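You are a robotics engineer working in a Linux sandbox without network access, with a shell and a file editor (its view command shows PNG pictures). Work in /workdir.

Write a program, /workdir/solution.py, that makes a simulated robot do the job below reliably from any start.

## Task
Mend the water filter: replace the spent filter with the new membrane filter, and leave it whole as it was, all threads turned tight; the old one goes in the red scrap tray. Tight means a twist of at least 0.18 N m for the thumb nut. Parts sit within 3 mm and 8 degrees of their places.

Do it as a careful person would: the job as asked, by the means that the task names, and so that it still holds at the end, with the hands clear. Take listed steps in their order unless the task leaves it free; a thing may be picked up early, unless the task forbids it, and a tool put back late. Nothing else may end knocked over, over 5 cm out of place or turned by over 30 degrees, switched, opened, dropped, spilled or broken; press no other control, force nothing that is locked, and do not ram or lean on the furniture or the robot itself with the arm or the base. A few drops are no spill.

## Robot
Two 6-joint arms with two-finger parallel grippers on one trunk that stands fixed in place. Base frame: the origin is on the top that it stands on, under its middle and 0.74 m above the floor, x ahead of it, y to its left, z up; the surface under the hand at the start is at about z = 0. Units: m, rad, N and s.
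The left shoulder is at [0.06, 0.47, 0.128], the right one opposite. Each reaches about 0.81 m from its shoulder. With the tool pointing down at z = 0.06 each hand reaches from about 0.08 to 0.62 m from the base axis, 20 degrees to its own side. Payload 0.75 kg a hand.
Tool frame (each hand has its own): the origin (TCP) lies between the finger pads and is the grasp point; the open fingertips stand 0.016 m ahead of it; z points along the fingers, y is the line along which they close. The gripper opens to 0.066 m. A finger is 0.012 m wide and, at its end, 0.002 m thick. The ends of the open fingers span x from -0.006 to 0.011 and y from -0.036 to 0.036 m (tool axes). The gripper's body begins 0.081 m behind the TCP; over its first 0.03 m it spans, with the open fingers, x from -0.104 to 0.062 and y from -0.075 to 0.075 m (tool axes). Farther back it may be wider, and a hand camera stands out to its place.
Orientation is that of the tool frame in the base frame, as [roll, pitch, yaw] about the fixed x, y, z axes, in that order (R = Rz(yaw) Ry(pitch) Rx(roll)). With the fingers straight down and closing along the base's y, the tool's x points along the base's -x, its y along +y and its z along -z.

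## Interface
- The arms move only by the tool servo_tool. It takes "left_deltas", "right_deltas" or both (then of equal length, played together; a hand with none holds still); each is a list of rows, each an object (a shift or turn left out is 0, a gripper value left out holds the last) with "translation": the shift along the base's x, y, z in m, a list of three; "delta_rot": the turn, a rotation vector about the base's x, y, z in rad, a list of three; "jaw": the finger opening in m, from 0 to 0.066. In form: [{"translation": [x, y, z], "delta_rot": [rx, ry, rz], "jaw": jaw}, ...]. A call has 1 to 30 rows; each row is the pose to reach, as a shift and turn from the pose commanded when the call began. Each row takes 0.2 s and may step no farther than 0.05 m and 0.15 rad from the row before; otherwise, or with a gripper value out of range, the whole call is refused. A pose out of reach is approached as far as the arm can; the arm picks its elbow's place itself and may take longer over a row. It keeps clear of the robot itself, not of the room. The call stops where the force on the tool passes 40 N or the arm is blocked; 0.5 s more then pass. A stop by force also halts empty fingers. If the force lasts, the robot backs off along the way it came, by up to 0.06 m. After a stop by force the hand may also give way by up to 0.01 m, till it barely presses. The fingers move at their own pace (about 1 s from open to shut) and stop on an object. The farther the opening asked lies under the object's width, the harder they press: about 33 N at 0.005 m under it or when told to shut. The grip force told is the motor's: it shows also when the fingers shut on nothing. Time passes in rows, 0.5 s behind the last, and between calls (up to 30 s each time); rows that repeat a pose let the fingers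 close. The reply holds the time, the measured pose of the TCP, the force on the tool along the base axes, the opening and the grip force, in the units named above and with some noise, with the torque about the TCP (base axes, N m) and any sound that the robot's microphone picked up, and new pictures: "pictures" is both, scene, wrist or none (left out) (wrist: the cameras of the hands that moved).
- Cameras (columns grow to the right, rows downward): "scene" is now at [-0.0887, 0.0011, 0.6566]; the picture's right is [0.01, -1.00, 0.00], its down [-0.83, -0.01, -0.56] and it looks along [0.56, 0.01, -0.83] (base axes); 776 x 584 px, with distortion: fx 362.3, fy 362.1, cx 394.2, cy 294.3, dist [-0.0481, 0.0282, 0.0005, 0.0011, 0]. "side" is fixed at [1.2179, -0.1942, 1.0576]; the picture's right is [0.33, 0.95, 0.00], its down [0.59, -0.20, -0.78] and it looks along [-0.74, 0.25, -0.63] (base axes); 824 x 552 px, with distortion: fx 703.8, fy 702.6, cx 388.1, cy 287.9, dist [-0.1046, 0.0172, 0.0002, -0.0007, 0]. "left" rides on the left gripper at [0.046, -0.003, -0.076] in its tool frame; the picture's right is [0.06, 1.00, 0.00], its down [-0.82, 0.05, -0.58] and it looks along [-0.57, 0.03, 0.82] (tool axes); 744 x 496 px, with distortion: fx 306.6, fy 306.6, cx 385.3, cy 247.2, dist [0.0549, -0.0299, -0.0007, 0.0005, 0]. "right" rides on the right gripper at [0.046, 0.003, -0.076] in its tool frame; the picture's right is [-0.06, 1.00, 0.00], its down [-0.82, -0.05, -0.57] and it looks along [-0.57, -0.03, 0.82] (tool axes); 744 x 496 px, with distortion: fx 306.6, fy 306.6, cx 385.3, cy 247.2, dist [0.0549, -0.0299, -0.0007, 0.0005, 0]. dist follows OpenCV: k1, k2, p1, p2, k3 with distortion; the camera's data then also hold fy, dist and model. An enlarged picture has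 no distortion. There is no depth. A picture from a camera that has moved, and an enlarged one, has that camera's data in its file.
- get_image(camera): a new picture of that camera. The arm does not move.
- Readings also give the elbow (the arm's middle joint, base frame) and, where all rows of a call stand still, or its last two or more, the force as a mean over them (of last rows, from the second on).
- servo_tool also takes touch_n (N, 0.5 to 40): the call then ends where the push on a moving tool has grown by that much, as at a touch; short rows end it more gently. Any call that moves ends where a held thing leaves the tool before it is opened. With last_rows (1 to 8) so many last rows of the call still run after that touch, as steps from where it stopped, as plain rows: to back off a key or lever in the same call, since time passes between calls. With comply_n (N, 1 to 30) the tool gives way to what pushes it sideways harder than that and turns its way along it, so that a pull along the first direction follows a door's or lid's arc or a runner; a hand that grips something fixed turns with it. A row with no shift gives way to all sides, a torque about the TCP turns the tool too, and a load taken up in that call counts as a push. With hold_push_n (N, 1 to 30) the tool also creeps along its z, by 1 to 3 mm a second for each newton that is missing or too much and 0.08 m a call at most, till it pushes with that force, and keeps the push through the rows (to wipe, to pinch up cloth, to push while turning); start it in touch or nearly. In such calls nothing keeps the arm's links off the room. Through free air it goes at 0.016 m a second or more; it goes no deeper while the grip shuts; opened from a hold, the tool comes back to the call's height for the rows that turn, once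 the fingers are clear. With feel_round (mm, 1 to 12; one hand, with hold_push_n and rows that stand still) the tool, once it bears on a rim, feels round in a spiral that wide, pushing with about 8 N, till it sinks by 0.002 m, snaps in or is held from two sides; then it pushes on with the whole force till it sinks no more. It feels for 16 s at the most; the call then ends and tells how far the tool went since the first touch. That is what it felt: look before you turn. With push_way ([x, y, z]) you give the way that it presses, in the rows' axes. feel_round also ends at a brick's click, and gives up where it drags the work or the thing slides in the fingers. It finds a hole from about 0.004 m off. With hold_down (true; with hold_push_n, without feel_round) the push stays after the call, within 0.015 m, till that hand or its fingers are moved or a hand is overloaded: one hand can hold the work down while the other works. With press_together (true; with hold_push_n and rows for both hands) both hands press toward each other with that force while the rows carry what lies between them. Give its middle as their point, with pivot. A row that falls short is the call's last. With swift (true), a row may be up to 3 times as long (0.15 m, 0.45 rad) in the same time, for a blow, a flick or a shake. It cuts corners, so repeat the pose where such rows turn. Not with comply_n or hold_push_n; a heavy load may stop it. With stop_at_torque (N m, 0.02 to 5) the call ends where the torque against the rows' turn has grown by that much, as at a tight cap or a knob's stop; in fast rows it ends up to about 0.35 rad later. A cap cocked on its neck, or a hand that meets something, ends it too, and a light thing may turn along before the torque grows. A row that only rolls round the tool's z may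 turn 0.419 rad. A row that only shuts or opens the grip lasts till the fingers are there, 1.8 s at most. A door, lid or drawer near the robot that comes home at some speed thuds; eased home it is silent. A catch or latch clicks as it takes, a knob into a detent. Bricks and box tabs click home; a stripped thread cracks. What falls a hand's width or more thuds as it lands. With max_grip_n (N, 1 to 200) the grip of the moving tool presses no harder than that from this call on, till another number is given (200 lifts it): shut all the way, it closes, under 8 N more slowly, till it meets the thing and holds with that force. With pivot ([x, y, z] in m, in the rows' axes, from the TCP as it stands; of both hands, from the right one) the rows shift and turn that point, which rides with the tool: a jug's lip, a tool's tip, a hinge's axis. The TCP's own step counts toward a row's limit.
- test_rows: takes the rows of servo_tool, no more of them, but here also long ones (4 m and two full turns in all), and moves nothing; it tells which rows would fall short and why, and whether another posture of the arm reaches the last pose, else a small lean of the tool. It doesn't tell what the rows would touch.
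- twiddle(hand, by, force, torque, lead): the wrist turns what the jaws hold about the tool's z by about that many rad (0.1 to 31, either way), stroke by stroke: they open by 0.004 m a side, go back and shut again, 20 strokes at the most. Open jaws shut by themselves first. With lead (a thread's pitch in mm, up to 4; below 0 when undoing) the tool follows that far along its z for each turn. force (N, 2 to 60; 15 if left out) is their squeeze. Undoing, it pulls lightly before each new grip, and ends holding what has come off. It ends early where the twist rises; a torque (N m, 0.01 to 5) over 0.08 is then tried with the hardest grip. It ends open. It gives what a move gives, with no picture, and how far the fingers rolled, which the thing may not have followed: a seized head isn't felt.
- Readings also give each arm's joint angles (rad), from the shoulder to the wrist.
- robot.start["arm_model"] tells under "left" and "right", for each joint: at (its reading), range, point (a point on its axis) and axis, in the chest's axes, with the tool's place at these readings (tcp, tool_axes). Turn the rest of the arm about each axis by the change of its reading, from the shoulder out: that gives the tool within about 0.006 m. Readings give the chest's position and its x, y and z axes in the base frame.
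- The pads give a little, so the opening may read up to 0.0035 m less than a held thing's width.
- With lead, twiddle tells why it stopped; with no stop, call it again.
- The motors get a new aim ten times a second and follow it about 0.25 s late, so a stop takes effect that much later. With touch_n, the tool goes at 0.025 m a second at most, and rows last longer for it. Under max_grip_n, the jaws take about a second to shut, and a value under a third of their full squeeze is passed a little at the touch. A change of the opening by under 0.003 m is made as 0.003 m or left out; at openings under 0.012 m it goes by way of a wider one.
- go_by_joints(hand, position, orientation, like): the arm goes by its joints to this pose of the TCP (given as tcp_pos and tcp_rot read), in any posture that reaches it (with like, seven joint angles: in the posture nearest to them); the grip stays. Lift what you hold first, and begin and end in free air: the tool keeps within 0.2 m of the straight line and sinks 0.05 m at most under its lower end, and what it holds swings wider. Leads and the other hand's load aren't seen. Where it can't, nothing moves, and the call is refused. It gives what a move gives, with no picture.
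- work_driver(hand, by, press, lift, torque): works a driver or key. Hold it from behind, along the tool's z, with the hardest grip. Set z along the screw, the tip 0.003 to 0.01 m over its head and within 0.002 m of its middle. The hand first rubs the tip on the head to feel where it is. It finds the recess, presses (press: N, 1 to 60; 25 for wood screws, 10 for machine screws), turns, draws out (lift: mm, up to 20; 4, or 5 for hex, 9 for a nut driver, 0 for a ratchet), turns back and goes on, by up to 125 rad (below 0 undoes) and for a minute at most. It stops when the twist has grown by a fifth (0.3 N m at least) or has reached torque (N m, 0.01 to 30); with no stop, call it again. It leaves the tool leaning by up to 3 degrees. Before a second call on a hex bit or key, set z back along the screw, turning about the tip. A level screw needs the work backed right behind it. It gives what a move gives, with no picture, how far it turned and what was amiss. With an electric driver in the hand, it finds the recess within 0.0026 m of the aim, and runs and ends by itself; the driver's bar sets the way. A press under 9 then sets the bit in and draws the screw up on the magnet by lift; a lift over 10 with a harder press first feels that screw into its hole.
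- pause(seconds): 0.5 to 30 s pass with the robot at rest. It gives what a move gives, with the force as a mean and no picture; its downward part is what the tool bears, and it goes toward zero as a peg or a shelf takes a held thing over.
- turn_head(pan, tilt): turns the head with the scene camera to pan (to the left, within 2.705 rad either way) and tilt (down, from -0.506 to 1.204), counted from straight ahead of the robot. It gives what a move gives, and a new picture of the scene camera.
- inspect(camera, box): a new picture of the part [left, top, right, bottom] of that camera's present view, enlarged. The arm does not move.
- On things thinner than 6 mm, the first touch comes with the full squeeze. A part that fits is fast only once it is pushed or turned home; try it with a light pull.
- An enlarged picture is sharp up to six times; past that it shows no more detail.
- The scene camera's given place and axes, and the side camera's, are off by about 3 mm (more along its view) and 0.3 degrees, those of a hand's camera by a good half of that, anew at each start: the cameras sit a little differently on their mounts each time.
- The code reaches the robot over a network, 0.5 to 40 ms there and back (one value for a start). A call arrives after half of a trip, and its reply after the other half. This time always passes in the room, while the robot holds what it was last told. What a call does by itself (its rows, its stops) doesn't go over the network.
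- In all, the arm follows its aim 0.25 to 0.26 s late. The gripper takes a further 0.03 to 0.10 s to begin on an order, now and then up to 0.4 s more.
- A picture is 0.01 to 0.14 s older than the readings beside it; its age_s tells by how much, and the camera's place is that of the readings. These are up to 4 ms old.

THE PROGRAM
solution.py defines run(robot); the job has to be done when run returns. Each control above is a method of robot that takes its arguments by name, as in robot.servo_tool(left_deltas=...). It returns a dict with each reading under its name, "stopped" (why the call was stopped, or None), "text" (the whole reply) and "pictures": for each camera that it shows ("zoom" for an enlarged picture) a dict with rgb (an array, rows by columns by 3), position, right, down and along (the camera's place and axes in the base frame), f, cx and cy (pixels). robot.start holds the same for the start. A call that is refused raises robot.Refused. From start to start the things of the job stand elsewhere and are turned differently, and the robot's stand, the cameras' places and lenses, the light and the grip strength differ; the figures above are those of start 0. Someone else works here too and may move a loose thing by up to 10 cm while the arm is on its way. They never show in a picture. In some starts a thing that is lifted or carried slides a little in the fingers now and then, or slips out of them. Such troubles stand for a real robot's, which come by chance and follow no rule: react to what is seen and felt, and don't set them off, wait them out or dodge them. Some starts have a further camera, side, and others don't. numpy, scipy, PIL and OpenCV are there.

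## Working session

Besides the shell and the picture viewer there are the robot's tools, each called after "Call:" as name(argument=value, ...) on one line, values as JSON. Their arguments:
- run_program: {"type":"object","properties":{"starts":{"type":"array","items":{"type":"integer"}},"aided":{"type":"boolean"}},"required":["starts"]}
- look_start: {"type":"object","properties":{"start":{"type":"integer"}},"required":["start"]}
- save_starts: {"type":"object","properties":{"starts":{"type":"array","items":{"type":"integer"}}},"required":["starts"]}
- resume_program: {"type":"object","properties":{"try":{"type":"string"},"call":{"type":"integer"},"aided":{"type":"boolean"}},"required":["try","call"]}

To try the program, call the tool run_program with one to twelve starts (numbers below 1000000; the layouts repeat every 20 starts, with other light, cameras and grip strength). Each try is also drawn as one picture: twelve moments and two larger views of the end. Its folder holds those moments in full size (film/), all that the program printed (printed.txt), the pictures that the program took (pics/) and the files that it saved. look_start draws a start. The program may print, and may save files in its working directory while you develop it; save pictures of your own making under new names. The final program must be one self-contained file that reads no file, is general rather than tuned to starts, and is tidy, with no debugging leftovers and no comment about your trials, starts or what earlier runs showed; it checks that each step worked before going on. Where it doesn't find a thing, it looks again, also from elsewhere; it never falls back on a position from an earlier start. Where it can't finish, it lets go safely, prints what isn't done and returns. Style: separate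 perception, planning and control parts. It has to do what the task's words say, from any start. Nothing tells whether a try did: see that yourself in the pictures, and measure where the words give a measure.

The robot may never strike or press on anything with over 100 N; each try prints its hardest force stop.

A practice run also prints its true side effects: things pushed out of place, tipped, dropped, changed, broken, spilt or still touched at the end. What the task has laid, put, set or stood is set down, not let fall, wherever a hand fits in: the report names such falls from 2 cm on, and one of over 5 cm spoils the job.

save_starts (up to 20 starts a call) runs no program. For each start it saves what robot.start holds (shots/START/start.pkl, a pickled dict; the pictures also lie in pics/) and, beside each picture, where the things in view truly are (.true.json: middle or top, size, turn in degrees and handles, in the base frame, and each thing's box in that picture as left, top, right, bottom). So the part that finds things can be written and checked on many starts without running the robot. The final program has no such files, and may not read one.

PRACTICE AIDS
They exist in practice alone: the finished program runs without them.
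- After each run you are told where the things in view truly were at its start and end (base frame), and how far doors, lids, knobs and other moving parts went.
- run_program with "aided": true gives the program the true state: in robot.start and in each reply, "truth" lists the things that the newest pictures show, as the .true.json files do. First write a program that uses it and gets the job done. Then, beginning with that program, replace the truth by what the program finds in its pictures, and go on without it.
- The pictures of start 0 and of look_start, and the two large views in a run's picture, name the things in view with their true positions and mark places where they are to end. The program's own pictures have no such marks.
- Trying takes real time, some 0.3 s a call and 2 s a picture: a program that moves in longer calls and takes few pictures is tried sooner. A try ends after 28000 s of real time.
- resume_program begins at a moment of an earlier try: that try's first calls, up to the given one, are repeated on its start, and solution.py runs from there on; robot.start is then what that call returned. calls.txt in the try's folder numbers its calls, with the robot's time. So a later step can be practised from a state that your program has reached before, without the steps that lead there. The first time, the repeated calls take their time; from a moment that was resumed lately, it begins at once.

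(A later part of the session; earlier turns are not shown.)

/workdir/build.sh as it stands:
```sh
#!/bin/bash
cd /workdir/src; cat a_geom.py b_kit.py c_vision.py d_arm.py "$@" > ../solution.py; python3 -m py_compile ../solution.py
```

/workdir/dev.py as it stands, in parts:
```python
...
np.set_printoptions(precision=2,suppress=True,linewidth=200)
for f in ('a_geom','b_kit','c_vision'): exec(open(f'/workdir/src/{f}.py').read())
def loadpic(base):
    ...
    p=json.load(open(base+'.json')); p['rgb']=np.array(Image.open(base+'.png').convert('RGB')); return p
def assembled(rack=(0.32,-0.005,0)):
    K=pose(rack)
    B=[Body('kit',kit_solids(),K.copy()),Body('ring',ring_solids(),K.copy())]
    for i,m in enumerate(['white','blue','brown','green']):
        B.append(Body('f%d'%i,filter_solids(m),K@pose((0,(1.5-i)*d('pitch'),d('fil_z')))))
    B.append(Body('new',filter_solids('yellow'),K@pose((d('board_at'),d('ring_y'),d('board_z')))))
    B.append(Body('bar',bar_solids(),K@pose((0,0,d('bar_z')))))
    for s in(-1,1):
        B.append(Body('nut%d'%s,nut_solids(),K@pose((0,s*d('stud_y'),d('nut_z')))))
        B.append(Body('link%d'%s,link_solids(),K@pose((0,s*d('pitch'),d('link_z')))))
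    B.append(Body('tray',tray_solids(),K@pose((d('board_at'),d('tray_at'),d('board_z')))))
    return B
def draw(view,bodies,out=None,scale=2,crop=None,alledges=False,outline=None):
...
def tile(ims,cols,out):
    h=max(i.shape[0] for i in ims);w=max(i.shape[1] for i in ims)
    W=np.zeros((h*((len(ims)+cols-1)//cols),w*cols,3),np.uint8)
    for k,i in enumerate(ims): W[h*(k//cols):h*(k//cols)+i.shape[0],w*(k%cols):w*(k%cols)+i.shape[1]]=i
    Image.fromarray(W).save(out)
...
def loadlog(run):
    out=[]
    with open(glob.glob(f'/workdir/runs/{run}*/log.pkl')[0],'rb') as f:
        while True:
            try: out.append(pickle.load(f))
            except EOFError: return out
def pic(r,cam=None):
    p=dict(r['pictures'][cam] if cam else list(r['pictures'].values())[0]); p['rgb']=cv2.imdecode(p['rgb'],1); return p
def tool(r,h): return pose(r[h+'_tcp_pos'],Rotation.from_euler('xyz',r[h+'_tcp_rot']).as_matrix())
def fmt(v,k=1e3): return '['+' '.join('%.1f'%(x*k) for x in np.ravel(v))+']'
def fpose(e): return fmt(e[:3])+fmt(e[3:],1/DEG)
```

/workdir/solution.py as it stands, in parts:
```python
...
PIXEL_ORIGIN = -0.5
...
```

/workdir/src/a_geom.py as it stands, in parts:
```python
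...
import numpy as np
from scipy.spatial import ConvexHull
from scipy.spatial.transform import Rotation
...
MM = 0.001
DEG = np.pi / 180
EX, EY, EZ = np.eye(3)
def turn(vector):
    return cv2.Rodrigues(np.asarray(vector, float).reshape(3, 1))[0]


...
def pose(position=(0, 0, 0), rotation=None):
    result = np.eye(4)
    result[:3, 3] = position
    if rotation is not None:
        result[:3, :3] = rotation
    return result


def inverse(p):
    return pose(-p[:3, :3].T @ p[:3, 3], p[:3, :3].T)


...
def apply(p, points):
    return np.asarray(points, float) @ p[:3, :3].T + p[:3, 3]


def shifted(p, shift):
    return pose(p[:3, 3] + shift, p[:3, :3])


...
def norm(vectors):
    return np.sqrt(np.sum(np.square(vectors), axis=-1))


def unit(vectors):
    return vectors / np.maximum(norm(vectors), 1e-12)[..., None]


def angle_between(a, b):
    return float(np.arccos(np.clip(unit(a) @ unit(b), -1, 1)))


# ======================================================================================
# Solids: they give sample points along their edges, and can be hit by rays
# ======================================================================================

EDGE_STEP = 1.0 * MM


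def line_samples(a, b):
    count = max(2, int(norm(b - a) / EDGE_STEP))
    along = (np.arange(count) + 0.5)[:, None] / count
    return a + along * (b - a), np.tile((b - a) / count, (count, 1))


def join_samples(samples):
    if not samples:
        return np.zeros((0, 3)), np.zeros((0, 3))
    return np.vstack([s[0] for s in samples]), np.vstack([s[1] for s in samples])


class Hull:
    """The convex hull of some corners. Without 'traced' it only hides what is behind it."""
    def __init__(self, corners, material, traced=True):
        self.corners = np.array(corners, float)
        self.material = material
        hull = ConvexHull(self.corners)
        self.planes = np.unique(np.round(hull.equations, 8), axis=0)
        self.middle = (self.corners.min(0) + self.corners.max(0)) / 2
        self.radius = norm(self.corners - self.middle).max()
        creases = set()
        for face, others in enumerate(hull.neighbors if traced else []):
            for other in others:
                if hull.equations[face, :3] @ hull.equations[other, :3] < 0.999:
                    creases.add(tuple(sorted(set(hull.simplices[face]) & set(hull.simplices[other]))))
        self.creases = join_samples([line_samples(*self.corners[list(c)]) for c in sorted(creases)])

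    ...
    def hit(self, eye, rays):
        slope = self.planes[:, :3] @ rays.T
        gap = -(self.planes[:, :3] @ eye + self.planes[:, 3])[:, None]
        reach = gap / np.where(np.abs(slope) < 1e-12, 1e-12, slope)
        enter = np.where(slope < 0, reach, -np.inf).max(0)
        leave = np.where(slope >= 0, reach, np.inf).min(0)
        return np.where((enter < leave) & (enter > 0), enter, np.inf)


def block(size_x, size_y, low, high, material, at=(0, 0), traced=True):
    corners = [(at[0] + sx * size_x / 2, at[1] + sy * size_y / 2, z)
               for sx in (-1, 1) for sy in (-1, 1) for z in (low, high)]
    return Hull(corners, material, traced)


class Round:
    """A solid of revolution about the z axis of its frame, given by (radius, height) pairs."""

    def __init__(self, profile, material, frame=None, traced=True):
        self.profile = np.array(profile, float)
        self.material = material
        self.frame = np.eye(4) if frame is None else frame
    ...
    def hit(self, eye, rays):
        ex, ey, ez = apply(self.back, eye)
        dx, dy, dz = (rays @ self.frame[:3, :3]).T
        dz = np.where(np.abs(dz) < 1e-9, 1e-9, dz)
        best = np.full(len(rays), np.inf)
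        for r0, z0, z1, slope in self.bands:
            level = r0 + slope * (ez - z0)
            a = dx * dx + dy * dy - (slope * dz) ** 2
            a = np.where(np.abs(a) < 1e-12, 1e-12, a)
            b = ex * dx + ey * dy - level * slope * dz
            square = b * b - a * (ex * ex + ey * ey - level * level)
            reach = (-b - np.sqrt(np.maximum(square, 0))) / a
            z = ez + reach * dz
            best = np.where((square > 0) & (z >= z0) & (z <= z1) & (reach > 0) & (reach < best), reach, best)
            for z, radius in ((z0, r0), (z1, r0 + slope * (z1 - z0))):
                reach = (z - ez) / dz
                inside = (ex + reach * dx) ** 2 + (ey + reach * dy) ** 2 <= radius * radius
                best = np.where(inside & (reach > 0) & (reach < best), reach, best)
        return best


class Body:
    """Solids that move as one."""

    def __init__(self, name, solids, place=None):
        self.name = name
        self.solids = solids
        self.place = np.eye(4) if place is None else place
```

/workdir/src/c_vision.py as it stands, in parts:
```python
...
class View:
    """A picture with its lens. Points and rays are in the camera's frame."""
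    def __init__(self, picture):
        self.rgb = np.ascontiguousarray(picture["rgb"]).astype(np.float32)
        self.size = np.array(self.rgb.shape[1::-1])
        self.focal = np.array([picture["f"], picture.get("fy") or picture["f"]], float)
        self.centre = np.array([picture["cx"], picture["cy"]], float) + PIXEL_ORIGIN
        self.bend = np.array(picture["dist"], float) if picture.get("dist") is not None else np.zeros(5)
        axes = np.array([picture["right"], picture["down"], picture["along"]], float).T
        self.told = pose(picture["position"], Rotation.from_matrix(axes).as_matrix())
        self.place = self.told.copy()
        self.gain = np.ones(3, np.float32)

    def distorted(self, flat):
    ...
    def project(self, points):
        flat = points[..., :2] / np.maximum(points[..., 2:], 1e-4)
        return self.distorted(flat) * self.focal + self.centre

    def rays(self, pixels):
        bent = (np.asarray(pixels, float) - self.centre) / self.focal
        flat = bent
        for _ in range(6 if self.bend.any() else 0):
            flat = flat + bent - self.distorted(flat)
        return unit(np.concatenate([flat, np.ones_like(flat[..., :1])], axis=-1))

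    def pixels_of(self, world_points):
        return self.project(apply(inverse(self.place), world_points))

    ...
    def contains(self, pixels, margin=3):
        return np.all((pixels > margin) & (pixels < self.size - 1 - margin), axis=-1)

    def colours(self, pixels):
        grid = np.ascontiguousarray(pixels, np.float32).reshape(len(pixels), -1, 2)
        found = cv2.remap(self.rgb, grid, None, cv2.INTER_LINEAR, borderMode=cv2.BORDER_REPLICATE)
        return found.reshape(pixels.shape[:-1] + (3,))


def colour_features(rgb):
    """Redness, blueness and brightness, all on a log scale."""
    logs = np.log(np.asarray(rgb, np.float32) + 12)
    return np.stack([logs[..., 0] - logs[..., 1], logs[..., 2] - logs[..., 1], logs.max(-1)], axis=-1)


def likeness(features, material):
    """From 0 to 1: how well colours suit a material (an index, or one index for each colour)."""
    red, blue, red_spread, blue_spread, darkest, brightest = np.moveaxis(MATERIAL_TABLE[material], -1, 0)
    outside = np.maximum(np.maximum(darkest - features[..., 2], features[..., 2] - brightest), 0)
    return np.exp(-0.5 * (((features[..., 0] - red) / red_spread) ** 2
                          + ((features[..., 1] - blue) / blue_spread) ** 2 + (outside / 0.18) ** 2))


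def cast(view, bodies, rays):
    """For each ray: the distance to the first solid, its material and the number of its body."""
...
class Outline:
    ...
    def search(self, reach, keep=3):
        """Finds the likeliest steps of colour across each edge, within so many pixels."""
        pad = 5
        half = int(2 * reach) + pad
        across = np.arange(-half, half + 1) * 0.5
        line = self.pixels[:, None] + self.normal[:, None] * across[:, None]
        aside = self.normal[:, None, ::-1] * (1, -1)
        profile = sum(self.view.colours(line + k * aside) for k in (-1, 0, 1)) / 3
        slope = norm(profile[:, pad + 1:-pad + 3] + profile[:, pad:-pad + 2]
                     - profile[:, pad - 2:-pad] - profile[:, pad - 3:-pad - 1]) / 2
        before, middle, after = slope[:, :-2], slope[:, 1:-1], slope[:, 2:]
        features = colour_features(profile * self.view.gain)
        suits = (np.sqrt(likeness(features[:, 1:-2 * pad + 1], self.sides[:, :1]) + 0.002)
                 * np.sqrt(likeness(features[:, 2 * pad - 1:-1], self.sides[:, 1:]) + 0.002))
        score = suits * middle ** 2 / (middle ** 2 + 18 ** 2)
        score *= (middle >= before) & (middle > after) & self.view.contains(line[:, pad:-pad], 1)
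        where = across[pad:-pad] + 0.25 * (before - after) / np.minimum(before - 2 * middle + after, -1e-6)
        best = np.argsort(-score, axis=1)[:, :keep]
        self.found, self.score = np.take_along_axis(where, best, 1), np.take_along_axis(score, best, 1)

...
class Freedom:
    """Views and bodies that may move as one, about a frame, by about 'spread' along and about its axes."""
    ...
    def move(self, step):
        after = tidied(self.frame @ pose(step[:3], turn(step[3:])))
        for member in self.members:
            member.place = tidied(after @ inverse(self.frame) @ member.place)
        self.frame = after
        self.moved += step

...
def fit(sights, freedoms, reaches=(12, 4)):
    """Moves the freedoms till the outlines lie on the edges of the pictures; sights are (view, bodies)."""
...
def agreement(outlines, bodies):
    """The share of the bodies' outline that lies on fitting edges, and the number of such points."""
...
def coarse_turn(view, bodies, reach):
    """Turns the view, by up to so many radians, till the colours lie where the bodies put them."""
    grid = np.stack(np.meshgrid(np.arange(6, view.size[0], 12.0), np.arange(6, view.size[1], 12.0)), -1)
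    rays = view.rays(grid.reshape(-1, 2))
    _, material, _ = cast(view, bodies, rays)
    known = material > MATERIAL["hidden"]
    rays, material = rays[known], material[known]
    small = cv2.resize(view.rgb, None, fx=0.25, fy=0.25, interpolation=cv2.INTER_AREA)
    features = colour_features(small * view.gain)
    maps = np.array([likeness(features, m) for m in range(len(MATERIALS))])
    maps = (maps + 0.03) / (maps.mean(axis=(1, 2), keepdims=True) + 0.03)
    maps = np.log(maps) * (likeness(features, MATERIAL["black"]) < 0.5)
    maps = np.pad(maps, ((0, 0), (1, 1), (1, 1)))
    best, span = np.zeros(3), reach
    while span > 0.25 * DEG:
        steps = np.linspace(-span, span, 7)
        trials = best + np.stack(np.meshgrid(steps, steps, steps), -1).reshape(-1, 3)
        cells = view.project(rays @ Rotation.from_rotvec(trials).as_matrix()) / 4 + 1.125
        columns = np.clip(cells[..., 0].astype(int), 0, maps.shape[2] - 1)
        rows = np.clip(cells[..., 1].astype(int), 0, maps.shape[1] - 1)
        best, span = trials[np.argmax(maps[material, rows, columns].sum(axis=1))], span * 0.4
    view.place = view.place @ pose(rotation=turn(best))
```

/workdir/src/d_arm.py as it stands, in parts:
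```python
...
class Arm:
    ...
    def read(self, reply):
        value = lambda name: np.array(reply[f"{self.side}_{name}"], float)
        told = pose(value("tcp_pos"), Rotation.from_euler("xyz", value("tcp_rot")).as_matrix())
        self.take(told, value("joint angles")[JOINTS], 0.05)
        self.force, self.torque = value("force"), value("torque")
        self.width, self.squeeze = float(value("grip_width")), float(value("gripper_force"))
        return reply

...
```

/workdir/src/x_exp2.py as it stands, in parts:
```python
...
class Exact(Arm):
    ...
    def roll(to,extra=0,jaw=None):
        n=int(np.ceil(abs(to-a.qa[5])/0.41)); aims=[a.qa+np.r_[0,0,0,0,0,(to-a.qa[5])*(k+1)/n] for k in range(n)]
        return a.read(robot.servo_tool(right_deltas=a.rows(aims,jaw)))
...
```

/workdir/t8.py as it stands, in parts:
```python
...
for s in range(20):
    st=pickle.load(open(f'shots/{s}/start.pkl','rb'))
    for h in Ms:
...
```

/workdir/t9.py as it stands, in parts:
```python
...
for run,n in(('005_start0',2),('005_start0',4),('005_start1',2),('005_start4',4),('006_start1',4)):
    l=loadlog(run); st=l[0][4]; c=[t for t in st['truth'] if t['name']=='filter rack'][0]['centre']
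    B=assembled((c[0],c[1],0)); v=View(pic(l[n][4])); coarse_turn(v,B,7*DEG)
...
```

View /workdir/v/a.png

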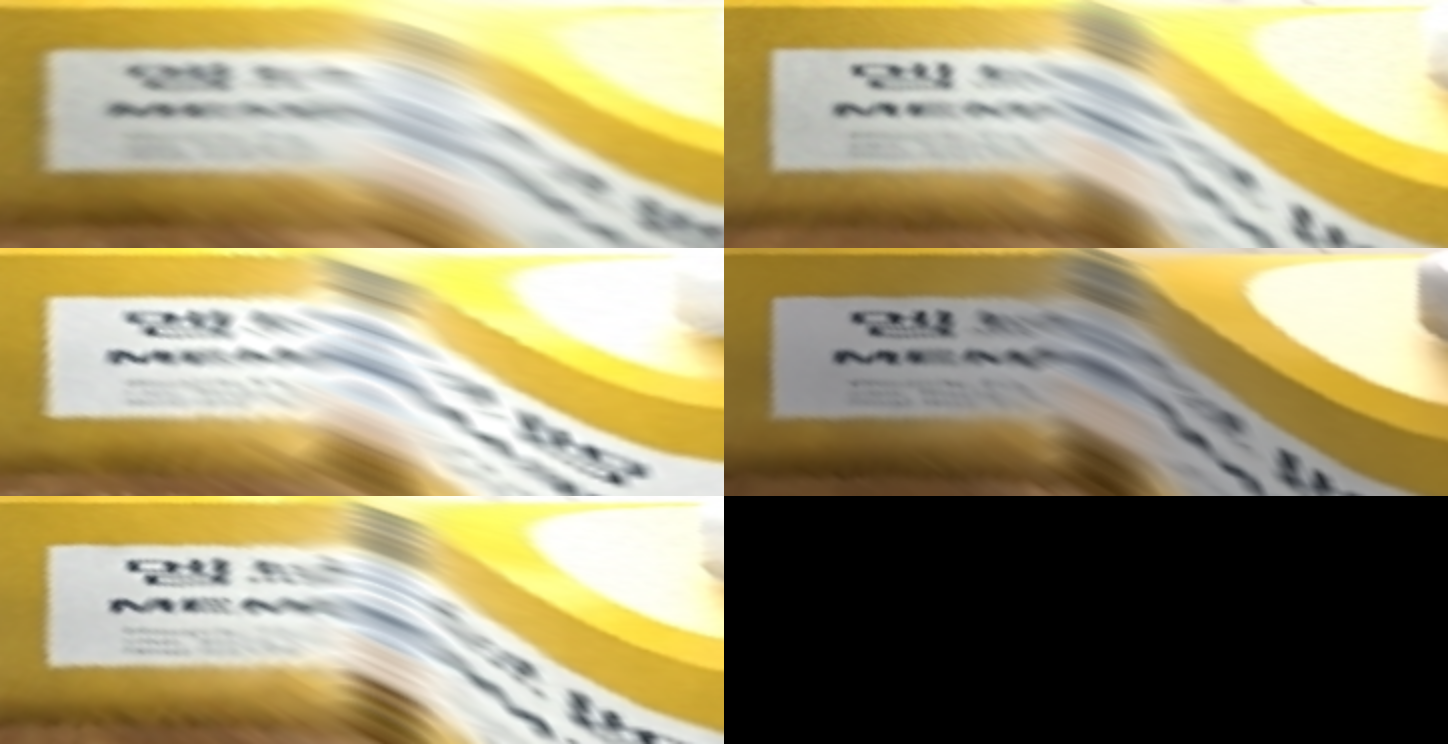

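```bash
cd /workdir/src; python3 - <<'E'
s=open('a_geom.py').read()
s=s.replace('''def angle_between(a, b):
    return float(np.arccos(np.clip(unit(a) @ unit(b), -1, 1)))
''','''def angle_between(a, b):
    return float(np.arccos(np.clip(unit(a) @ unit(b), -1, 1)))


def wrapped(angle):
    return (angle + np.pi) % (2 * np.pi) - np.pi


def yaw_of(p):
    return float(np.arctan2(p[1, 0] - p[0, 1], p[0, 0] + p[1, 1]))


def upright(position, yaw=0.0):
    return pose(position, turn(EZ * yaw))


def raised(p, height):
    return shifted(p, EZ * height)


def grid(*axes):
    return np.stack(np.meshgrid(*axes), -1).reshape(-1, len(axes))
''')
s=s.replace('''# Solids: they give sample points along their edges, and can be hit by rays''','''# Solids: they give points along their edges, can be hit by rays, and tell their distance''')
s=s.replace('''        return np.where((enter < leave) & (enter > 0), enter, np.inf)
''','''        return np.where((enter < leave) & (enter > 0), enter, np.inf)

    def distance(self, points):
        return (points @ self.planes[:, :3].T + self.planes[:, 3]).max(-1)

    def skin(self, step=0.01):
        """Points on the surface, about a step apart."""
        points = []
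        for a, b, c in self.corners[self.faces]:
            count = int(np.ceil(max(norm(a - b), norm(b - c), norm(c - a)) / step))
            u, v = grid(*[np.linspace(0, 1, count + 1)] * 2).T
            points.append((a + np.outer(u, b - a) + np.outer(v, c - a))[u + v < 1.001])
        points = np.vstack(points)
        return np.vstack([self.corners, points[np.unique(np.round(points / step), axis=0, return_index=True)[1]]])
''')
s=s.replace('''        self.planes = np.unique(''','''        self.faces = hull.simplices
        self.planes = np.unique(''')
s=s.replace('''        return best


class Body:
    """Solids that move as one."""

    def __init__(self, name, solids, place=None):
        self.name = name
        self.solids = solids
        self.place = np.eye(4) if place is None else place
''','''        return best

    def distance(self, points):
        x, y, z = apply(self.back, points).T
        aside = np.hypot(x, y) - self.profile[:, 0].max()
        beyond = np.maximum(self.profile[0, 1] - z, z - self.profile[-1, 1])
        return np.where((aside > 0) & (beyond > 0), np.hypot(aside, beyond), np.maximum(aside, beyond))

    def skin(self, step=0.01):
        radius, low, high = self.profile[:, 0].max(), self.profile[0, 1], self.profile[-1, 1]
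        angle, z = grid(np.arange(12) * np.pi / 6, np.linspace(low, high, 2 + int((high - low) / step))).T
        return apply(self.frame, np.c_[radius * np.cos(angle), radius * np.sin(angle), z])


class Body:
    """Solids that move as one."""

    def __init__(self, name, solids, place=None):
        self.name = name
        self.solids = solids
        self.place = np.eye(4) if place is None else place

    def distance(self, points):
        local = apply(inverse(self.place), points)
        return np.min([solid.distance(local) for solid in self.solids], axis=0)

    def skin(self, step=0.01):
        return np.vstack([solid.skin(step) for solid in self.solids])
''')
open('a_geom.py','w').write(s)
E
cat > b_kit.py <<'E'
# ======================================================================================
# The kit and the fingers: what they look like. The rack's frame has its y along the row
# of filters and z = 0 on the table; a part's frame is at the middle of its underside
# ======================================================================================

# name: redness, blueness, their spreads, least and greatest brightness (see colour_features)
MATERIALS = {
    "unknown": (0.0, 0.0, 9.0, 9.0, 0.0, 9.0),
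    "hidden": (0.0, 0.0, 9.0, 9.0, 0.0, 9.0),
    "table": (0.04, -0.10, 0.09, 0.14, 4.8, 5.6),
    "mat": (-0.25, 0.27, 0.11, 0.12, 4.1, 5.25),
    "base": (-0.10, 0.05, 0.08, 0.08, 4.1, 5.2),
    "steel": (0.0, 0.03, 0.09, 0.09, 4.2, 5.6),
    "black": (0.0, 0.02, 0.14, 0.14, 2.5, 4.3),
    "white": (0.0, -0.01, 0.07, 0.08, 5.1, 5.6),
    "seal": (-0.6, 0.5, 0.35, 0.25, 4.5, 5.5),
    "blue": (-0.6, 0.5, 0.35, 0.25, 4.4, 5.5),
    "green": (-0.75, -0.45, 0.35, 0.2, 4.1, 5.3),
    "brown": (0.45, -0.55, 0.18, 0.3, 3.9, 5.2),
    "yellow": (0.17, -1.0, 0.11, 0.45, 4.7, 5.6),
    "cork": (0.35, -0.45, 0.16, 0.22, 4.3, 5.4),
    "red": (1.05, -0.05, 0.35, 0.18, 4.3, 5.5),
}
MATERIAL = {name: number for number, name in enumerate(MATERIALS)}
MATERIAL_TABLE = np.array(list(MATERIALS.values()), np.float32)
SPENT, FRESH = "brown", "yellow"
FITTED_COLOURS = ("white", "blue", SPENT, "green")

MAT_SIZE, MAT_TOP = np.array([0.3058, 0.6756]), 0.009
PITCH, STUD_Y, STUD_TOP, BASE_TOP = 0.063, 0.150, 0.176, 0.0422
FOOT_Z, FILTER_RADIUS, FILTER_SHOULDER, FILTER_HEIGHT, NIPPLE_RADIUS = 0.023, 0.024, 0.125, 0.149, 0.008
LABEL_HEIGHTS, LABEL_HALF_ANGLE = (0.040, 0.100), 78 * DEG
BAR_Z, BAR_SIZE = 0.1482, (0.0371, 0.3355, 0.009)
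NUT_Z, NUT_RADIUS, NUT_HEIGHT, THREAD_LEAD = 0.1572, 0.0146, 0.017, 0.00125
LINK_Z, PIPE_Z, PIPE_RADIUS = 0.158, 0.0256, 0.0075
TRAY_SIZE, TRAY_FLOOR = (0.1992, 0.1031, 0.035), 0.004
SLOT_YS = PITCH * np.array([1.5, 0.5, -0.5, -1.5])


def board_solids():
    return [block(*MAT_SIZE + 0.08, -0.01, 0, "table", traced=False),
            block(*MAT_SIZE + 0.004, 0, MAT_TOP - 0.0002, "table", traced=False),
            block(*MAT_SIZE, MAT_TOP - 0.0002, MAT_TOP, "mat")]


def rack_solids():
    solids = [block(0.0913, 0.3438, MAT_TOP, 0.0112, "steel"),
              block(0.083, 0.335, 0.0112, BASE_TOP, "base", traced=False)]
    for y in (-STUD_Y, STUD_Y):
        solids.append(Round([(0.007, BASE_TOP), (0.007, BAR_Z)], "steel", pose((0, y, 0))))
        solids.append(Round([(0.004, BAR_Z), (0.004, STUD_TOP - MM), (0.003, STUD_TOP)], "steel", pose((0, y, 0))))
    return solids


def ring_solids():
    return [Round([(0.030, 0), (0.030, 0.0137)], "cork")]


def filter_solids(colour):
    radius, top, nipple = FILTER_RADIUS, FILTER_SHOULDER, NIPPLE_RADIUS
    return [Round([(radius - 0.0042, 0), (radius, 0.0042), (radius, BASE_TOP - FOOT_Z), (radius, top - 0.0042),
                   (radius - 0.0042, top)], colour),
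            Round([(nipple, top), (nipple, FILTER_HEIGHT - 0.0027), (nipple - 0.0015, FILTER_HEIGHT)], "white")]


def bar_solids():
    top = BAR_SIZE[2]
    holes = [(y, 0.0092) for y in SLOT_YS] + [(-STUD_Y, 0.0052), (STUD_Y, 0.0052)]
    return [block(*BAR_SIZE[:2], 0, top, "steel")] + [
        Round([(radius, top), (radius, top + 0.0001)], "unknown", pose((0, y, 0))) for y, radius in holes]


def nut_solids():
    return [Round([(0.0100, 0), (0.0100, 0.003)], "black", traced=False),
            Round([(NUT_RADIUS - 0.0007, 0.003), (NUT_RADIUS, 0.0037), (NUT_RADIUS, NUT_HEIGHT - 0.0007),
                   (NUT_RADIUS - 0.0007, NUT_HEIGHT)], "black")]


def link_solids():
    solids = [Round([(PIPE_RADIUS, -PITCH / 2), (PIPE_RADIUS, PITCH / 2)], "white",
                    pose((0, 0, PIPE_Z), turn(EX * np.pi / 2)))]
    for y in (-PITCH / 2, PITCH / 2):
        solids.append(Round([(0.0125, 0.0046), (0.0125, 0.031), (0.0097, 0.034)], "white", pose((0, y, 0))))
        solids.append(Round([(0.01245, 0), (0.01245, 0.0046)], "seal", pose((0, y, 0))))
    return solids


def tray_solids():
    length, width, height = TRAY_SIZE
    return [Hull([(sx * (length / 2 - a), sy * (width / 2 - b), z) for sx in (-1, 1) for sy in (-1, 1)
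                  for a, b in ((0.006, 0), (0, 0.006)) for z in (0, height)], "red")]


def finger_solids(opening, traced=False):
    """Both fingers in the tool's frame; only their blades have a known outline."""
    blade = np.array([(8.7, 0.2, 16.7), (-1.4, -0.1, 15.95), (-22.3, 5.65, -42.2), (15.6, 17.7, -19.9)]) * MM
    back = np.array([(8, 3, 9), (-1, 2, 10), (21, 7, -27), (21, 60, -27), (24, 7, -81), (24, 60, -81),
                     (-24, 7, -42), (-30, 7, -81), (-30, 60, -81)]) * MM
    solids = []
    for side in (-1, 1):
        placed = lambda corners: (corners + (0, opening / 2, 0)) * (1, side, 1)
        solids += [Hull(placed(blade), "black" if traced else "hidden", traced),
                   Hull(placed(back[2:] if traced else back), "hidden", False)]
    return solids


def gripper_solids():
    """The gripper's body and its camera, in the tool's frame."""
    return [block(0.166, 0.150, -0.20, -0.081, "hidden", (-0.021, 0), False),
            block(0.055, 0.050, -0.10, -0.064, "hidden", (0.055, 0), False)]


E
python3 - <<'E'
s=open('c_vision.py').read()
s=s.replace(" + PIXEL_ORIGIN"," - 0.5")
s=s.replace('''        self.gain = np.ones(3, np.float32)
''','')
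s=s.replace(" * self.view.gain","").replace(" * view.gain","")
open('c_vision.py','w').write(s)
E
cd ..; sed -i "s/^def assembled/def assembled_old/" dev.py; cat > t10.py <<'E'
from dev import *
ims=[]
l=loadlog('005_start0'); st=l[0][4]; M=inverse(tool(st,'right'))@View(pic(st,'right')).told
for n,w in((4,.066),(19,.045),(26,.010),(54,.028)):
    v=View(pic(l[n][4])); v.place=M.copy(); H=Body('h',finger_solids(w,True)); F=Freedom([v],v.place,[2*MM,2*MM,3*MM]+[.2*DEG]*3)
    o=fit([(v,[H])],[F],(16,8,4,2)); print(agreement(o,[H]),fpose(F.moved),fpose(F.doubt))
    im=draw(v,[H],scale=1,outline=o[0]); g=grid(np.arange(0,744,6.),np.arange(0,496,6.))
    dep,m,_=cast(v,[Body('h',finger_solids(w))],v.rays(g))
    for p in g[m>0].astype(int): im[p[1],p[0]]=(255,255,0)
    ims.append(im)
tile(ims,2,'v/a.png')
E
export OMP_NUM_THREADS=1; python3 t10.py
```

```text
(0.9832402234636871, 176) [0.0 1.2 -2.0][-0.0 -0.1 0.2] [0.2 0.2 0.2][0.1 0.1 0.1]
(0.9700598802395209, 162) [-0.0 1.3 -2.0][0.0 -0.1 0.2] [0.2 0.3 0.2][0.2 0.1 0.1]
(0.6993865030674846, 114) [-0.2 0.2 2.3][0.0 -0.0 0.0] [0.3 0.4 1.0][0.2 0.2 0.2]
(0.9006211180124224, 145) [-0.1 1.1 -1.4][-0.0 -0.1 0.1] [0.3 0.3 0.4][0.2 0.2 0.1]
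```

View /workdir/v/a.png

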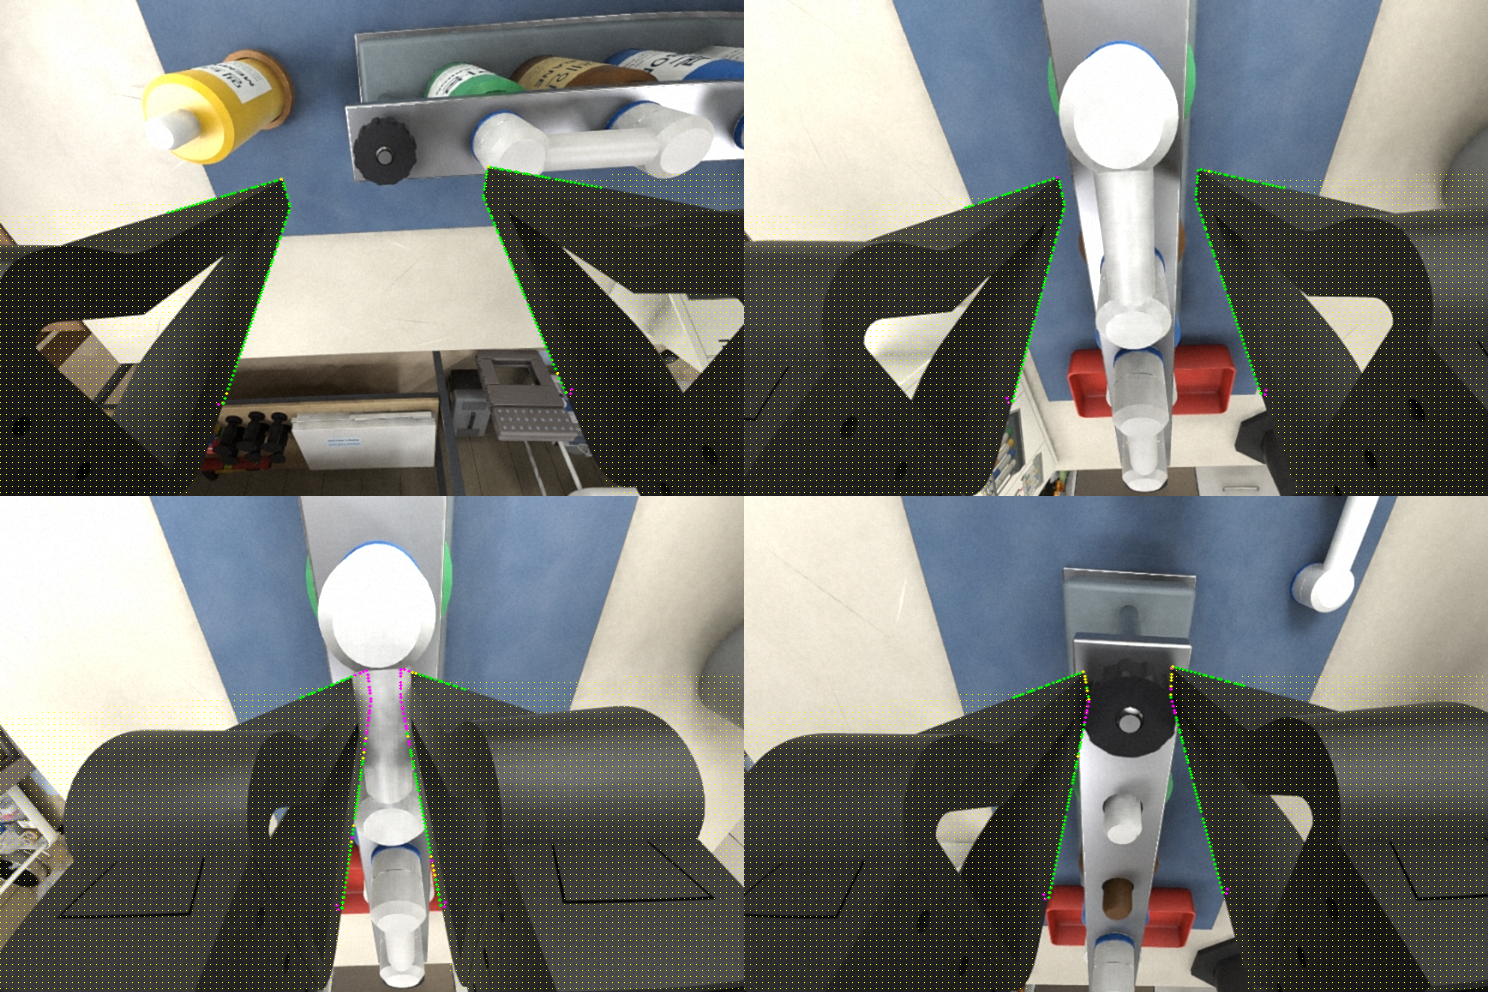

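```bash
cd /workdir/src; sed -i 's/(21, 7, -27), (21, 60, -27), (24, 7, -81), (24, 60, -81)/(19, 7, -27), (19, 60, -27), (24, 7, -81), (24, 60, -81)/' b_kit.py
cat >> c_vision.py <<'E'
class Evidence:
    """Where a picture shows a material that the known bodies do not account for."""

    CELL = 3

    def __init__(self, view, bodies, material):
        small = cv2.resize(view.rgb, tuple(view.size // self.CELL), interpolation=cv2.INTER_AREA)
        self.view, self.scale = view, view.size / small.shape[1::-1]
        cells = grid(np.arange(small.shape[1]), np.arange(small.shape[0]))
        depth, known, _ = cast(view, bodies, view.rays((cells + 0.5) * self.scale - 0.5))
        self.depth, known = depth.reshape(small.shape[:2]), known.reshape(small.shape[:2])
        features = colour_features(small)
        self.wanted = likeness(features, MATERIAL[material])
        self.odds = self.wanted - likeness(features, known) * (known > MATERIAL["hidden"])

    def score(self, points, size):
        """How well sets of points (the last two axes) lie in a patch of that material, about so large."""
        seen = apply(inverse(self.view.place), points)
        pixels = self.view.project(seen)
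        window = int(3 * size / np.median(norm(seen)) * self.view.focal[0] / self.CELL) + 3
        odds = self.odds - 0.7 * cv2.blur(self.wanted, (window, window))
        column, row = np.moveaxis(np.clip(pixels / self.scale, 0, np.array(odds.shape[::-1]) - 1).astype(int), -1, 0)
        shown = self.view.contains(pixels) & (seen[..., 2] > 0) & (self.depth[row, column] > norm(seen) - 8 * MM)
        return np.mean(odds[row, column] * shown, axis=-1)


def shown_colours(view, bodies, points):
    """The colour features at points of the bodies' surfaces, and which of them the view shows."""
    seen = apply(inverse(view.place), points)
    pixels = view.project(seen)
    shown = view.contains(pixels) & (seen[:, 2] > 0) & (cast(view, bodies, unit(seen))[0] > norm(seen) - 2 * MM)
    return colour_features(view.colours(pixels)), shown


E
cat > d_scene.py <<'E'
# ======================================================================================
# Perception: the scene, with where each thing is believed to be
# ======================================================================================

FITTED, LOOSE, HELD, LOST = "fitted", "loose", "held", "lost"
STANDING = np.eye(4)


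class Part(Body):
    """A thing that can move. 'seat' is its place in the rack's frame. 'rests' are the ways it
    can lie on a flat top, each with the turn after which it looks the same (0: any turn)."""

    def __init__(self, name, solids, material, rests, seat=None):
        super().__init__(name, solids)
        self.material, self.rests, self.seat = material, rests, seat
        self.state = LOST if seat is None else FITTED
        self.points = self.skin()
        low, high = self.points.min(0), self.points.max(0)
        self.middle, self.size = (low + high) / 2, float(np.median(high - low))

    @property
    def centre(self):
        return apply(self.place, self.middle)

    @property
    def tilt(self):
        return angle_between(self.place[:3, 2], EZ)

    def core(self, count=60):
        """Some points just under the surface."""
        points = np.vstack([solid.middle + 0.85 * (solid.skin() - solid.middle)
                            for solid in self.solids if solid.material == self.material])
        return points[np.random.default_rng(0).permutation(len(points))[:count]]


def on_its_side(axis, height):
    return pose((0, 0, height), turn(axis * np.pi / 2))


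def new_filter(name, colour, seat=None):
    rests = [(STANDING, 0), (on_its_side(EY, FILTER_RADIUS), 2 * np.pi)]
    return Part(name, filter_solids(colour), colour, rests, seat)


def level_freedom(members, position, shift, spin=0.0):
    return Freedom(members, pose(position), [shift, shift, 0, 0, 0, spin])


class Scene:
    def __init__(self):
        self.board = Body("board", board_solids())
        self.rack = Body("rack", rack_solids())
        self.tray = Part("scrap tray", tray_solids(), "red", [(STANDING, np.pi)])
        self.ring = Part("cork ring", ring_solids(), "cork", [(STANDING, 0)])
        self.fresh = new_filter("new filter", FRESH)
        self.bar = Part("clamp bar", bar_solids(), "steel", [(STANDING, np.pi)], pose((0, 0, BAR_Z)))
        self.nuts, self.links = {}, {}
        for side, sign in (("left", 1), ("right", -1)):
            self.nuts[side] = Part(f"{side} thumb nut", nut_solids(), "black",
                                   [(STANDING, 0), (on_its_side(EY, NUT_RADIUS), np.pi)],
                                   pose((0, sign * STUD_Y, NUT_Z)))
            self.links[side] = Part(f"{side} pipe link", link_solids(), "white",
                                    [(STANDING, np.pi), (on_its_side(EY, 0.0125), 2 * np.pi)],
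                                    pose((0, sign * PITCH, LINK_Z)))
        self.stock(FITTED_COLOURS)
        self.rack_doubt = 3 * MM
        self.label_votes = np.zeros(180)

    def stock(self, colours):
        self.filters = [new_filter("spent filter" if colour == SPENT else f"{colour} filter", colour,
                                   pose((0, y, FOOT_Z))) for colour, y in zip(colours, SLOT_YS)]
        self.spent = self.filters[colours.index(SPENT)]
        self.fresh.seat = self.spent.seat
        self.parts = [self.tray, self.ring, self.fresh, self.bar, *self.filters,
                      *self.nuts.values(), *self.links.values()]
        self.put_rack(self.rack.place)

    def put_rack(self, place):
        self.rack.place = place.copy()
        for part in self.assembly()[1:]:
            part.place = self.seat_of(part)

    def seat_of(self, part):
        return self.rack.place @ part.seat

    def assembly(self):
        return [self.rack] + [part for part in self.parts if part.state == FITTED]

    def bodies(self, without=()):
        things = [self.board, self.rack] + [part for part in self.parts if part.state != LOST]
        return [thing for thing in things if thing not in without]

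    def mat_margin(self, points):
        """How far points lie inside the mat's edge."""
        return np.min(MAT_SIZE / 2 - np.abs(apply(inverse(self.board.place), points)[..., :2]), axis=-1)

    def rack_freedom(self, doubt):
        return level_freedom(self.assembly(), self.rack.place[:3, 3], doubt, doubt / STUD_Y)

    def survey(self, view):
        """Finds the board and the rack in a picture of the whole table, and tells whether it did."""
        cells = grid(np.arange(0.0, 0.8, 0.004), np.arange(-0.7, 0.7, 0.004), [MAT_TOP]).reshape(350, 200, 3)
        pixels = view.pixels_of(cells)
        blue = (likeness(colour_features(view.colours(pixels)), MATERIAL["mat"]) > 0.1) & view.contains(pixels)
        blue = cv2.morphologyEx(blue.astype(np.uint8), cv2.MORPH_OPEN, np.ones((4, 4)))
        count, labels, sizes, _ = cv2.connectedComponentsWithStats(cv2.dilate(blue, np.ones((5, 5))))
        if count < 2:
            return False
        patch = cells[(labels == 1 + np.argmax(sizes[1:, -1])) & (blue > 0)]
        (x, y), _, angle = cv2.minAreaRect(patch[:, :2].astype(np.float32))
        self.board.place = upright((x, y, 0), wrapped(4 * angle * DEG) / 4)
        camera = Freedom([view], view.place, [3 * MM] * 3 + [0.3 * DEG] * 3)
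        fit([(view, [self.board])], [camera, level_freedom([self.board], (x, y, 0), 0.02, 0.05)], (24, 12, 6))
        self.put_rack(self.board.place)
        for doubt, reaches in ((0.03, (24, 12, 6)), (0.005, (6, 3))):
            freedoms = [camera, level_freedom([self.board], (x, y, 0), 0.005, 0.02), self.rack_freedom(doubt)]
            outlines = fit([(view, self.bodies())], freedoms, reaches)
            self.stock(self.colours_in_rack(view))
        return agreement(outlines, [self.board])[0] > 0.35 and agreement(outlines, self.assembly())[0] > 0.5

    def colours_in_rack(self, view):
        angle, z = grid(np.arange(24) * np.pi / 12, [0.024, 0.030, 0.106, 0.112]).T
        ring = np.c_[FILTER_RADIUS * np.cos(angle), FILTER_RADIUS * np.sin(angle), z]
        suits = []
        for part in self.filters:
            features, shown = shown_colours(view, self.bodies(), apply(part.place, ring))
            suits.append([likeness(features[shown], MATERIAL[colour]).sum() for colour in FITTED_COLOURS])
        return [FITTED_COLOURS[index] for index in linear_sum_assignment(suits, maximize=True)[1]]

    def candidates(self, evidence, part, around, reach, count=5):
        """Resting places of a part, within reach of a point, at which its colour shows; best first."""
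        step = max(part.size / 5, reach / 45)
        span = np.arange(-reach, reach + step, step)
        spots = grid(around[0] + span, around[1] + span, [0.0])
        spots[:, 2] = MAT_TOP * (self.mat_margin(spots) > 0)
        found = []
        for rest, period in part.rests:
            for yaw in np.arange(0, max(period, 0.1), 15 * DEG):
                place = upright((0, 0, 0), yaw) @ rest
                place = shifted(place, -apply(place, part.middle) * (1, 1, 0))
                score = evidence.score(spots[:, None] + apply(place, part.core()), part.size)
                for _ in range(3):
                    best = np.argmax(score)
                    found.append((score[best], shifted(place, spots[best]), spots[best], id(rest)))
                    score[norm(spots - spots[best]) < part.size] = -1
        chosen = []
        for trial in sorted(found, key=lambda trial: -trial[0]):
            if trial[0] > 0.04 and all(norm(trial[2] - c[2]) > part.size or trial[3] != c[3] for c in chosen):
                chosen.append(trial)
        return [trial[1] for trial in chosen[:count]]

    def find(self, view, part, around, reach, screens=()):
        """Searches a picture for a loose part, and tells whether it is there."""
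        others = self.bodies([part]) + list(screens)
        best, before = (0.0, None), part.place
        for place in self.candidates(Evidence(view, others, part.material), part, around, reach):
            part.place = place
            freedom = level_freedom([part], part.centre, 0.01, 0.15)
            share, count = agreement(fit([(view, others + [part])], [freedom], (10, 5, 3)), [part])
            if share > 0.45 and count >= 10 and share * count ** 0.3 > best[0]:
                best = (share * count ** 0.3, part.place)
        part.place, part.state = (before, part.state) if best[1] is None else (best[1], LOOSE)
        return best[1] is not None

    def read_label(self, view, screens=()):
        """Adds what a picture shows of the new filter's label, and turns the filter's frame so that
        the label faces its -x. Tells how uncertain that turn still is."""
        angles = np.arange(180) * 2 * DEG
        z, angle = grid(np.linspace(*LABEL_HEIGHTS, 9)[1:-1], angles).T
        out = np.c_[np.cos(angle), np.sin(angle), 0 * z]
        points = apply(self.fresh.place, out * FILTER_RADIUS + np.outer(z, EZ))
        features, shown = shown_colours(view, self.bodies() + list(screens), points)
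        eye = apply(inverse(self.fresh.place), view.place[:3, 3]) * (1, 1, 0)
        facing = np.clip(np.sum(unit(eye - out * FILTER_RADIUS) * out, axis=1) - 0.3, 0, 0.5)
        yellow = np.clip((features[:, 0] - features[:, 1] - 0.25) / 0.3, 0, 1)
        self.label_votes += np.mean(((1 - 2 * yellow) * facing * shown).reshape(180, -1), axis=1)
        label = np.where(np.abs(wrapped(angles - np.pi)) < LABEL_HALF_ANGLE, 1.0, -1.0)
        scores = np.array([np.roll(label, shift) @ self.label_votes for shift in range(180)])
        best = int(np.argmax(scores))
        self.fresh.place = self.fresh.place @ upright((0, 0, 0), angles[best])
        self.label_votes = np.roll(self.label_votes, -best)
        return float(np.abs(wrapped(angles[scores > scores[best] - 0.6] - angles[best])).max())


E
sed -i 's/^from scipy.spatial import ConvexHull/from scipy.optimize import linear_sum_assignment\nfrom scipy.spatial import ConvexHull/' a_geom.py
cd ..; sed -i "s/for f in ('a_geom','b_kit','c_vision')/for f in ('a_geom','b_kit','c_vision','d_scene')/" dev.py
cat > t11.py <<'E'
from dev import *
import sys
ims=[]
for s in range(int(sys.argv[1]),int(sys.argv[2])):
    st=pickle.load(open(f'shots/{s}/start.pkl','rb')); T={t['name']:t for t in json.load(open(f'shots/{s}/pics/000_scene.true.json'))['things']}
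    v=View(st['pictures']['scene']); S=Scene(); t=time.time(); ok=S.survey(v); t1=time.time()
    f=[S.find(v,p,S.board.place[:3,3],0.42) for p in(S.tray,S.fresh,S.ring)]
    u=S.read_label(v)
    c=lambda n:np.array(T[n]['centre'][:2]) if n in T else np.nan*np.ones(2)
    e0=S.rack.place[:2,3]-c('filter rack')
    print(s,ok,f,'rack',fmt(e0),'%.2f'%(yaw_of(S.rack.place)/DEG),'board',fmt(S.board.place[:2,3]-c('blue kit board')-e0),'tray',fmt(S.tray.centre[:2]-c('red scrap tray')-e0),'new',fmt(S.fresh.centre[:2]-c('new membrane filter')-e0),'tilt %.0f'%(S.fresh.tilt/DEG),'ring',fmt(S.ring.centre[:2]-S.rack.place[:2,3]),'label %.0f +-%.0f'%(wrapped(yaw_of(S.fresh.place)-(T['new membrane filter']['yaw']+90)*DEG)/DEG,u/DEG),[p.material[:2] for p in S.filters],'%.1f %.1f'%(t1-t,time.time()-t1),flush=True)
E
export OMP_NUM_THREADS=1; (python3 t11.py 0 10 > /tmp/o1 2>&1 & python3 t11.py 10 20 > /tmp/o2 2>&1; wait); cat /tmp/o1 /tmp/o2
```

```text
0 True [True, True, True] rack [2.1 1.5] -0.14 board [0.3 0.4] tray [-0.7 0.3] new [-0.4 0.3] tilt 0 ring [-9.4 -260.1] label -4 +-4 ['wh', 'bl', 'br', 'gr'] 0.2 3.0
1 True [True, True, False] rack [0.0 1.6] -0.14 board [0.3 0.3] tray [2.2 0.2] new [-0.7 0.4] tilt 0 ring [-270.0 3.4] label -8 +-42 ['wh', 'bl', 'br', 'gr'] 0.2 2.8
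2 True [True, False, True] rack [5.2 0.3] 0.21 board [0.5 -0.4] tray [2.0 -0.7] new [-315.2 264.7] tilt 0 ring [-8.5 -260.9] label 0 +-28 ['wh', 'bl', 'br', 'gr'] 0.2 2.9
3 True [True, False, True] rack [0.9 0.0] 0.07 board [0.2 0.2] tray [2.5 0.0] new [-310.9 265.0] tilt 0 ring [-9.3 -260.9] label 0 +-32 ['wh', 'bl', 'br', 'gr'] 0.2 2.8
4 True [True, False, True] rack [1.8 -5.0] -0.13 board [0.3 -0.3] tray [0.3 -0.2] new [-311.8 320.0] tilt 0 ring [-9.5 -261.0] label 0 +-28 ['wh', 'bl', 'br', 'gr'] 0.2 2.8
5 True [True, True, True] rack [-4.0 -1.0] 0.07 board [-0.3 0.2] tray [0.3 0.4] new [0.0 -0.3] tilt 0 ring [-9.4 -260.7] label -6 +-4 ['wh', 'bl', 'br', 'gr'] 0.2 3.0
6 True [True, True, True] rack [4.9 1.0] 0.32 board [0.3 0.1] tray [0.2 -0.2] new [-5.0 3.7] tilt 0 ring [256.4 384.4] label -6 +-4 ['wh', 'bl', 'br', 'gr'] 0.2 2.9
7 True [True, True, True] rack [2.0 0.8] 0.26 board [0.1 -0.2] tray [0.1 -0.6] new [0.9 0.1] tilt 0 ring [-8.0 -261.0] label -6 +-4 ['wh', 'bl', 'br', 'gr'] 0.2 2.9
8 True [True, True, True] rack [5.2 -0.6] 0.02 board [0.5 -0.2] tray [-0.9 0.1] new [0.1 -0.0] tilt 0 ring [-9.3 -260.4] label -1 +-2 ['wh', 'bl', 'br', 'gr'] 0.2 3.0
9 True [True, True, True] rack [-1.8 2.6] 0.06 board [-0.4 -0.1] tray [0.5 0.3] new [-0.4 0.2] tilt 0 ring [-9.6 -260.7] label -4 +-2 ['wh', 'bl', 'br', 'gr'] 0.2 3.4
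10 True [True, True, True] rack [3.5 -0.6] -0.20 board [-0.0 0.7] tray [1.9 0.4] new [-1.6 1.0] tilt 0 ring [-10.1 -259.8] label -2 +-2 ['wh', 'bl', 'br', 'gr'] 0.2 3.1
11 True [True, True, True] rack [-0.5 -1.1] -0.28 board [0.2 0.1] tray [3.1 0.1] new [-1.0 -0.3] tilt 0 ring [-10.4 -260.3] label -3 +-2 ['wh', 'bl', 'br', 'gr'] 0.2 2.9
12 True [True, True, True] rack [4.7 3.4] -0.08 board [0.5 0.2] tray [2.7 0.2] new [-0.3 0.2] tilt 0 ring [-9.4 -260.2] label -4 +-4 ['wh', 'bl', 'br', 'gr'] 0.2 2.9
13 True [True, True, True] rack [-2.7 -1.1] -0.18 board [-0.0 0.1] tray [1.7 0.6] new [-1.4 0.3] tilt 0 ring [-10.3 -260.6] label -4 +-2 ['wh', 'bl', 'br', 'gr'] 0.2 3.0
14 True [True, True, True] rack [-2.1 -2.9] -0.22 board [0.2 0.2] tray [-0.9 0.1] new [-1.3 0.2] tilt 0 ring [-10.0 -261.0] label -8 +-42 ['wh', 'bl', 'br', 'gr'] 0.2 2.8
15 True [True, True, True] rack [-2.5 4.5] 0.13 board [0.2 0.0] tray [1.8 -0.0] new [0.8 -0.1] tilt 0 ring [-8.4 -260.4] label -6 +-4 ['wh', 'bl', 'br', 'gr'] 0.2 3.0
16 True [True, True, True] rack [3.5 -0.4] 0.07 board [-0.1 -0.3] tray [-2.4 -0.6] new [-0.4 -0.1] tilt 0 ring [-8.7 -260.7] label -2 +-2 ['wh', 'bl', 'br', 'gr'] 0.2 2.8
17 True [False, True, True] rack [-0.8 1.4] -0.14 board [-0.2 0.3] tray [-309.2 -264.4] new [-0.7 -0.3] tilt 0 ring [-10.1 -260.2] label -10 +-72 ['wh', 'bl', 'br', 'gr'] 0.2 2.8
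18 True [True, True, True] rack [-2.0 -4.7] -0.27 board [-0.2 0.2] tray [2.7 1.0] new [-1.4 0.3] tilt 0 ring [-11.0 -260.6] label -4 +-2 ['wh', 'bl', 'br', 'gr'] 0.2 2.9
19 True [True, True, True] rack [-0.2 -3.9] -0.24 board [-0.3 -0.1] tray [2.6 0.1] new [-1.1 0.1] tilt 0 ring [-10.6 -260.3] label -1 +-2 ['wh', 'bl', 'br', 'gr'] 0.2 3.3
```

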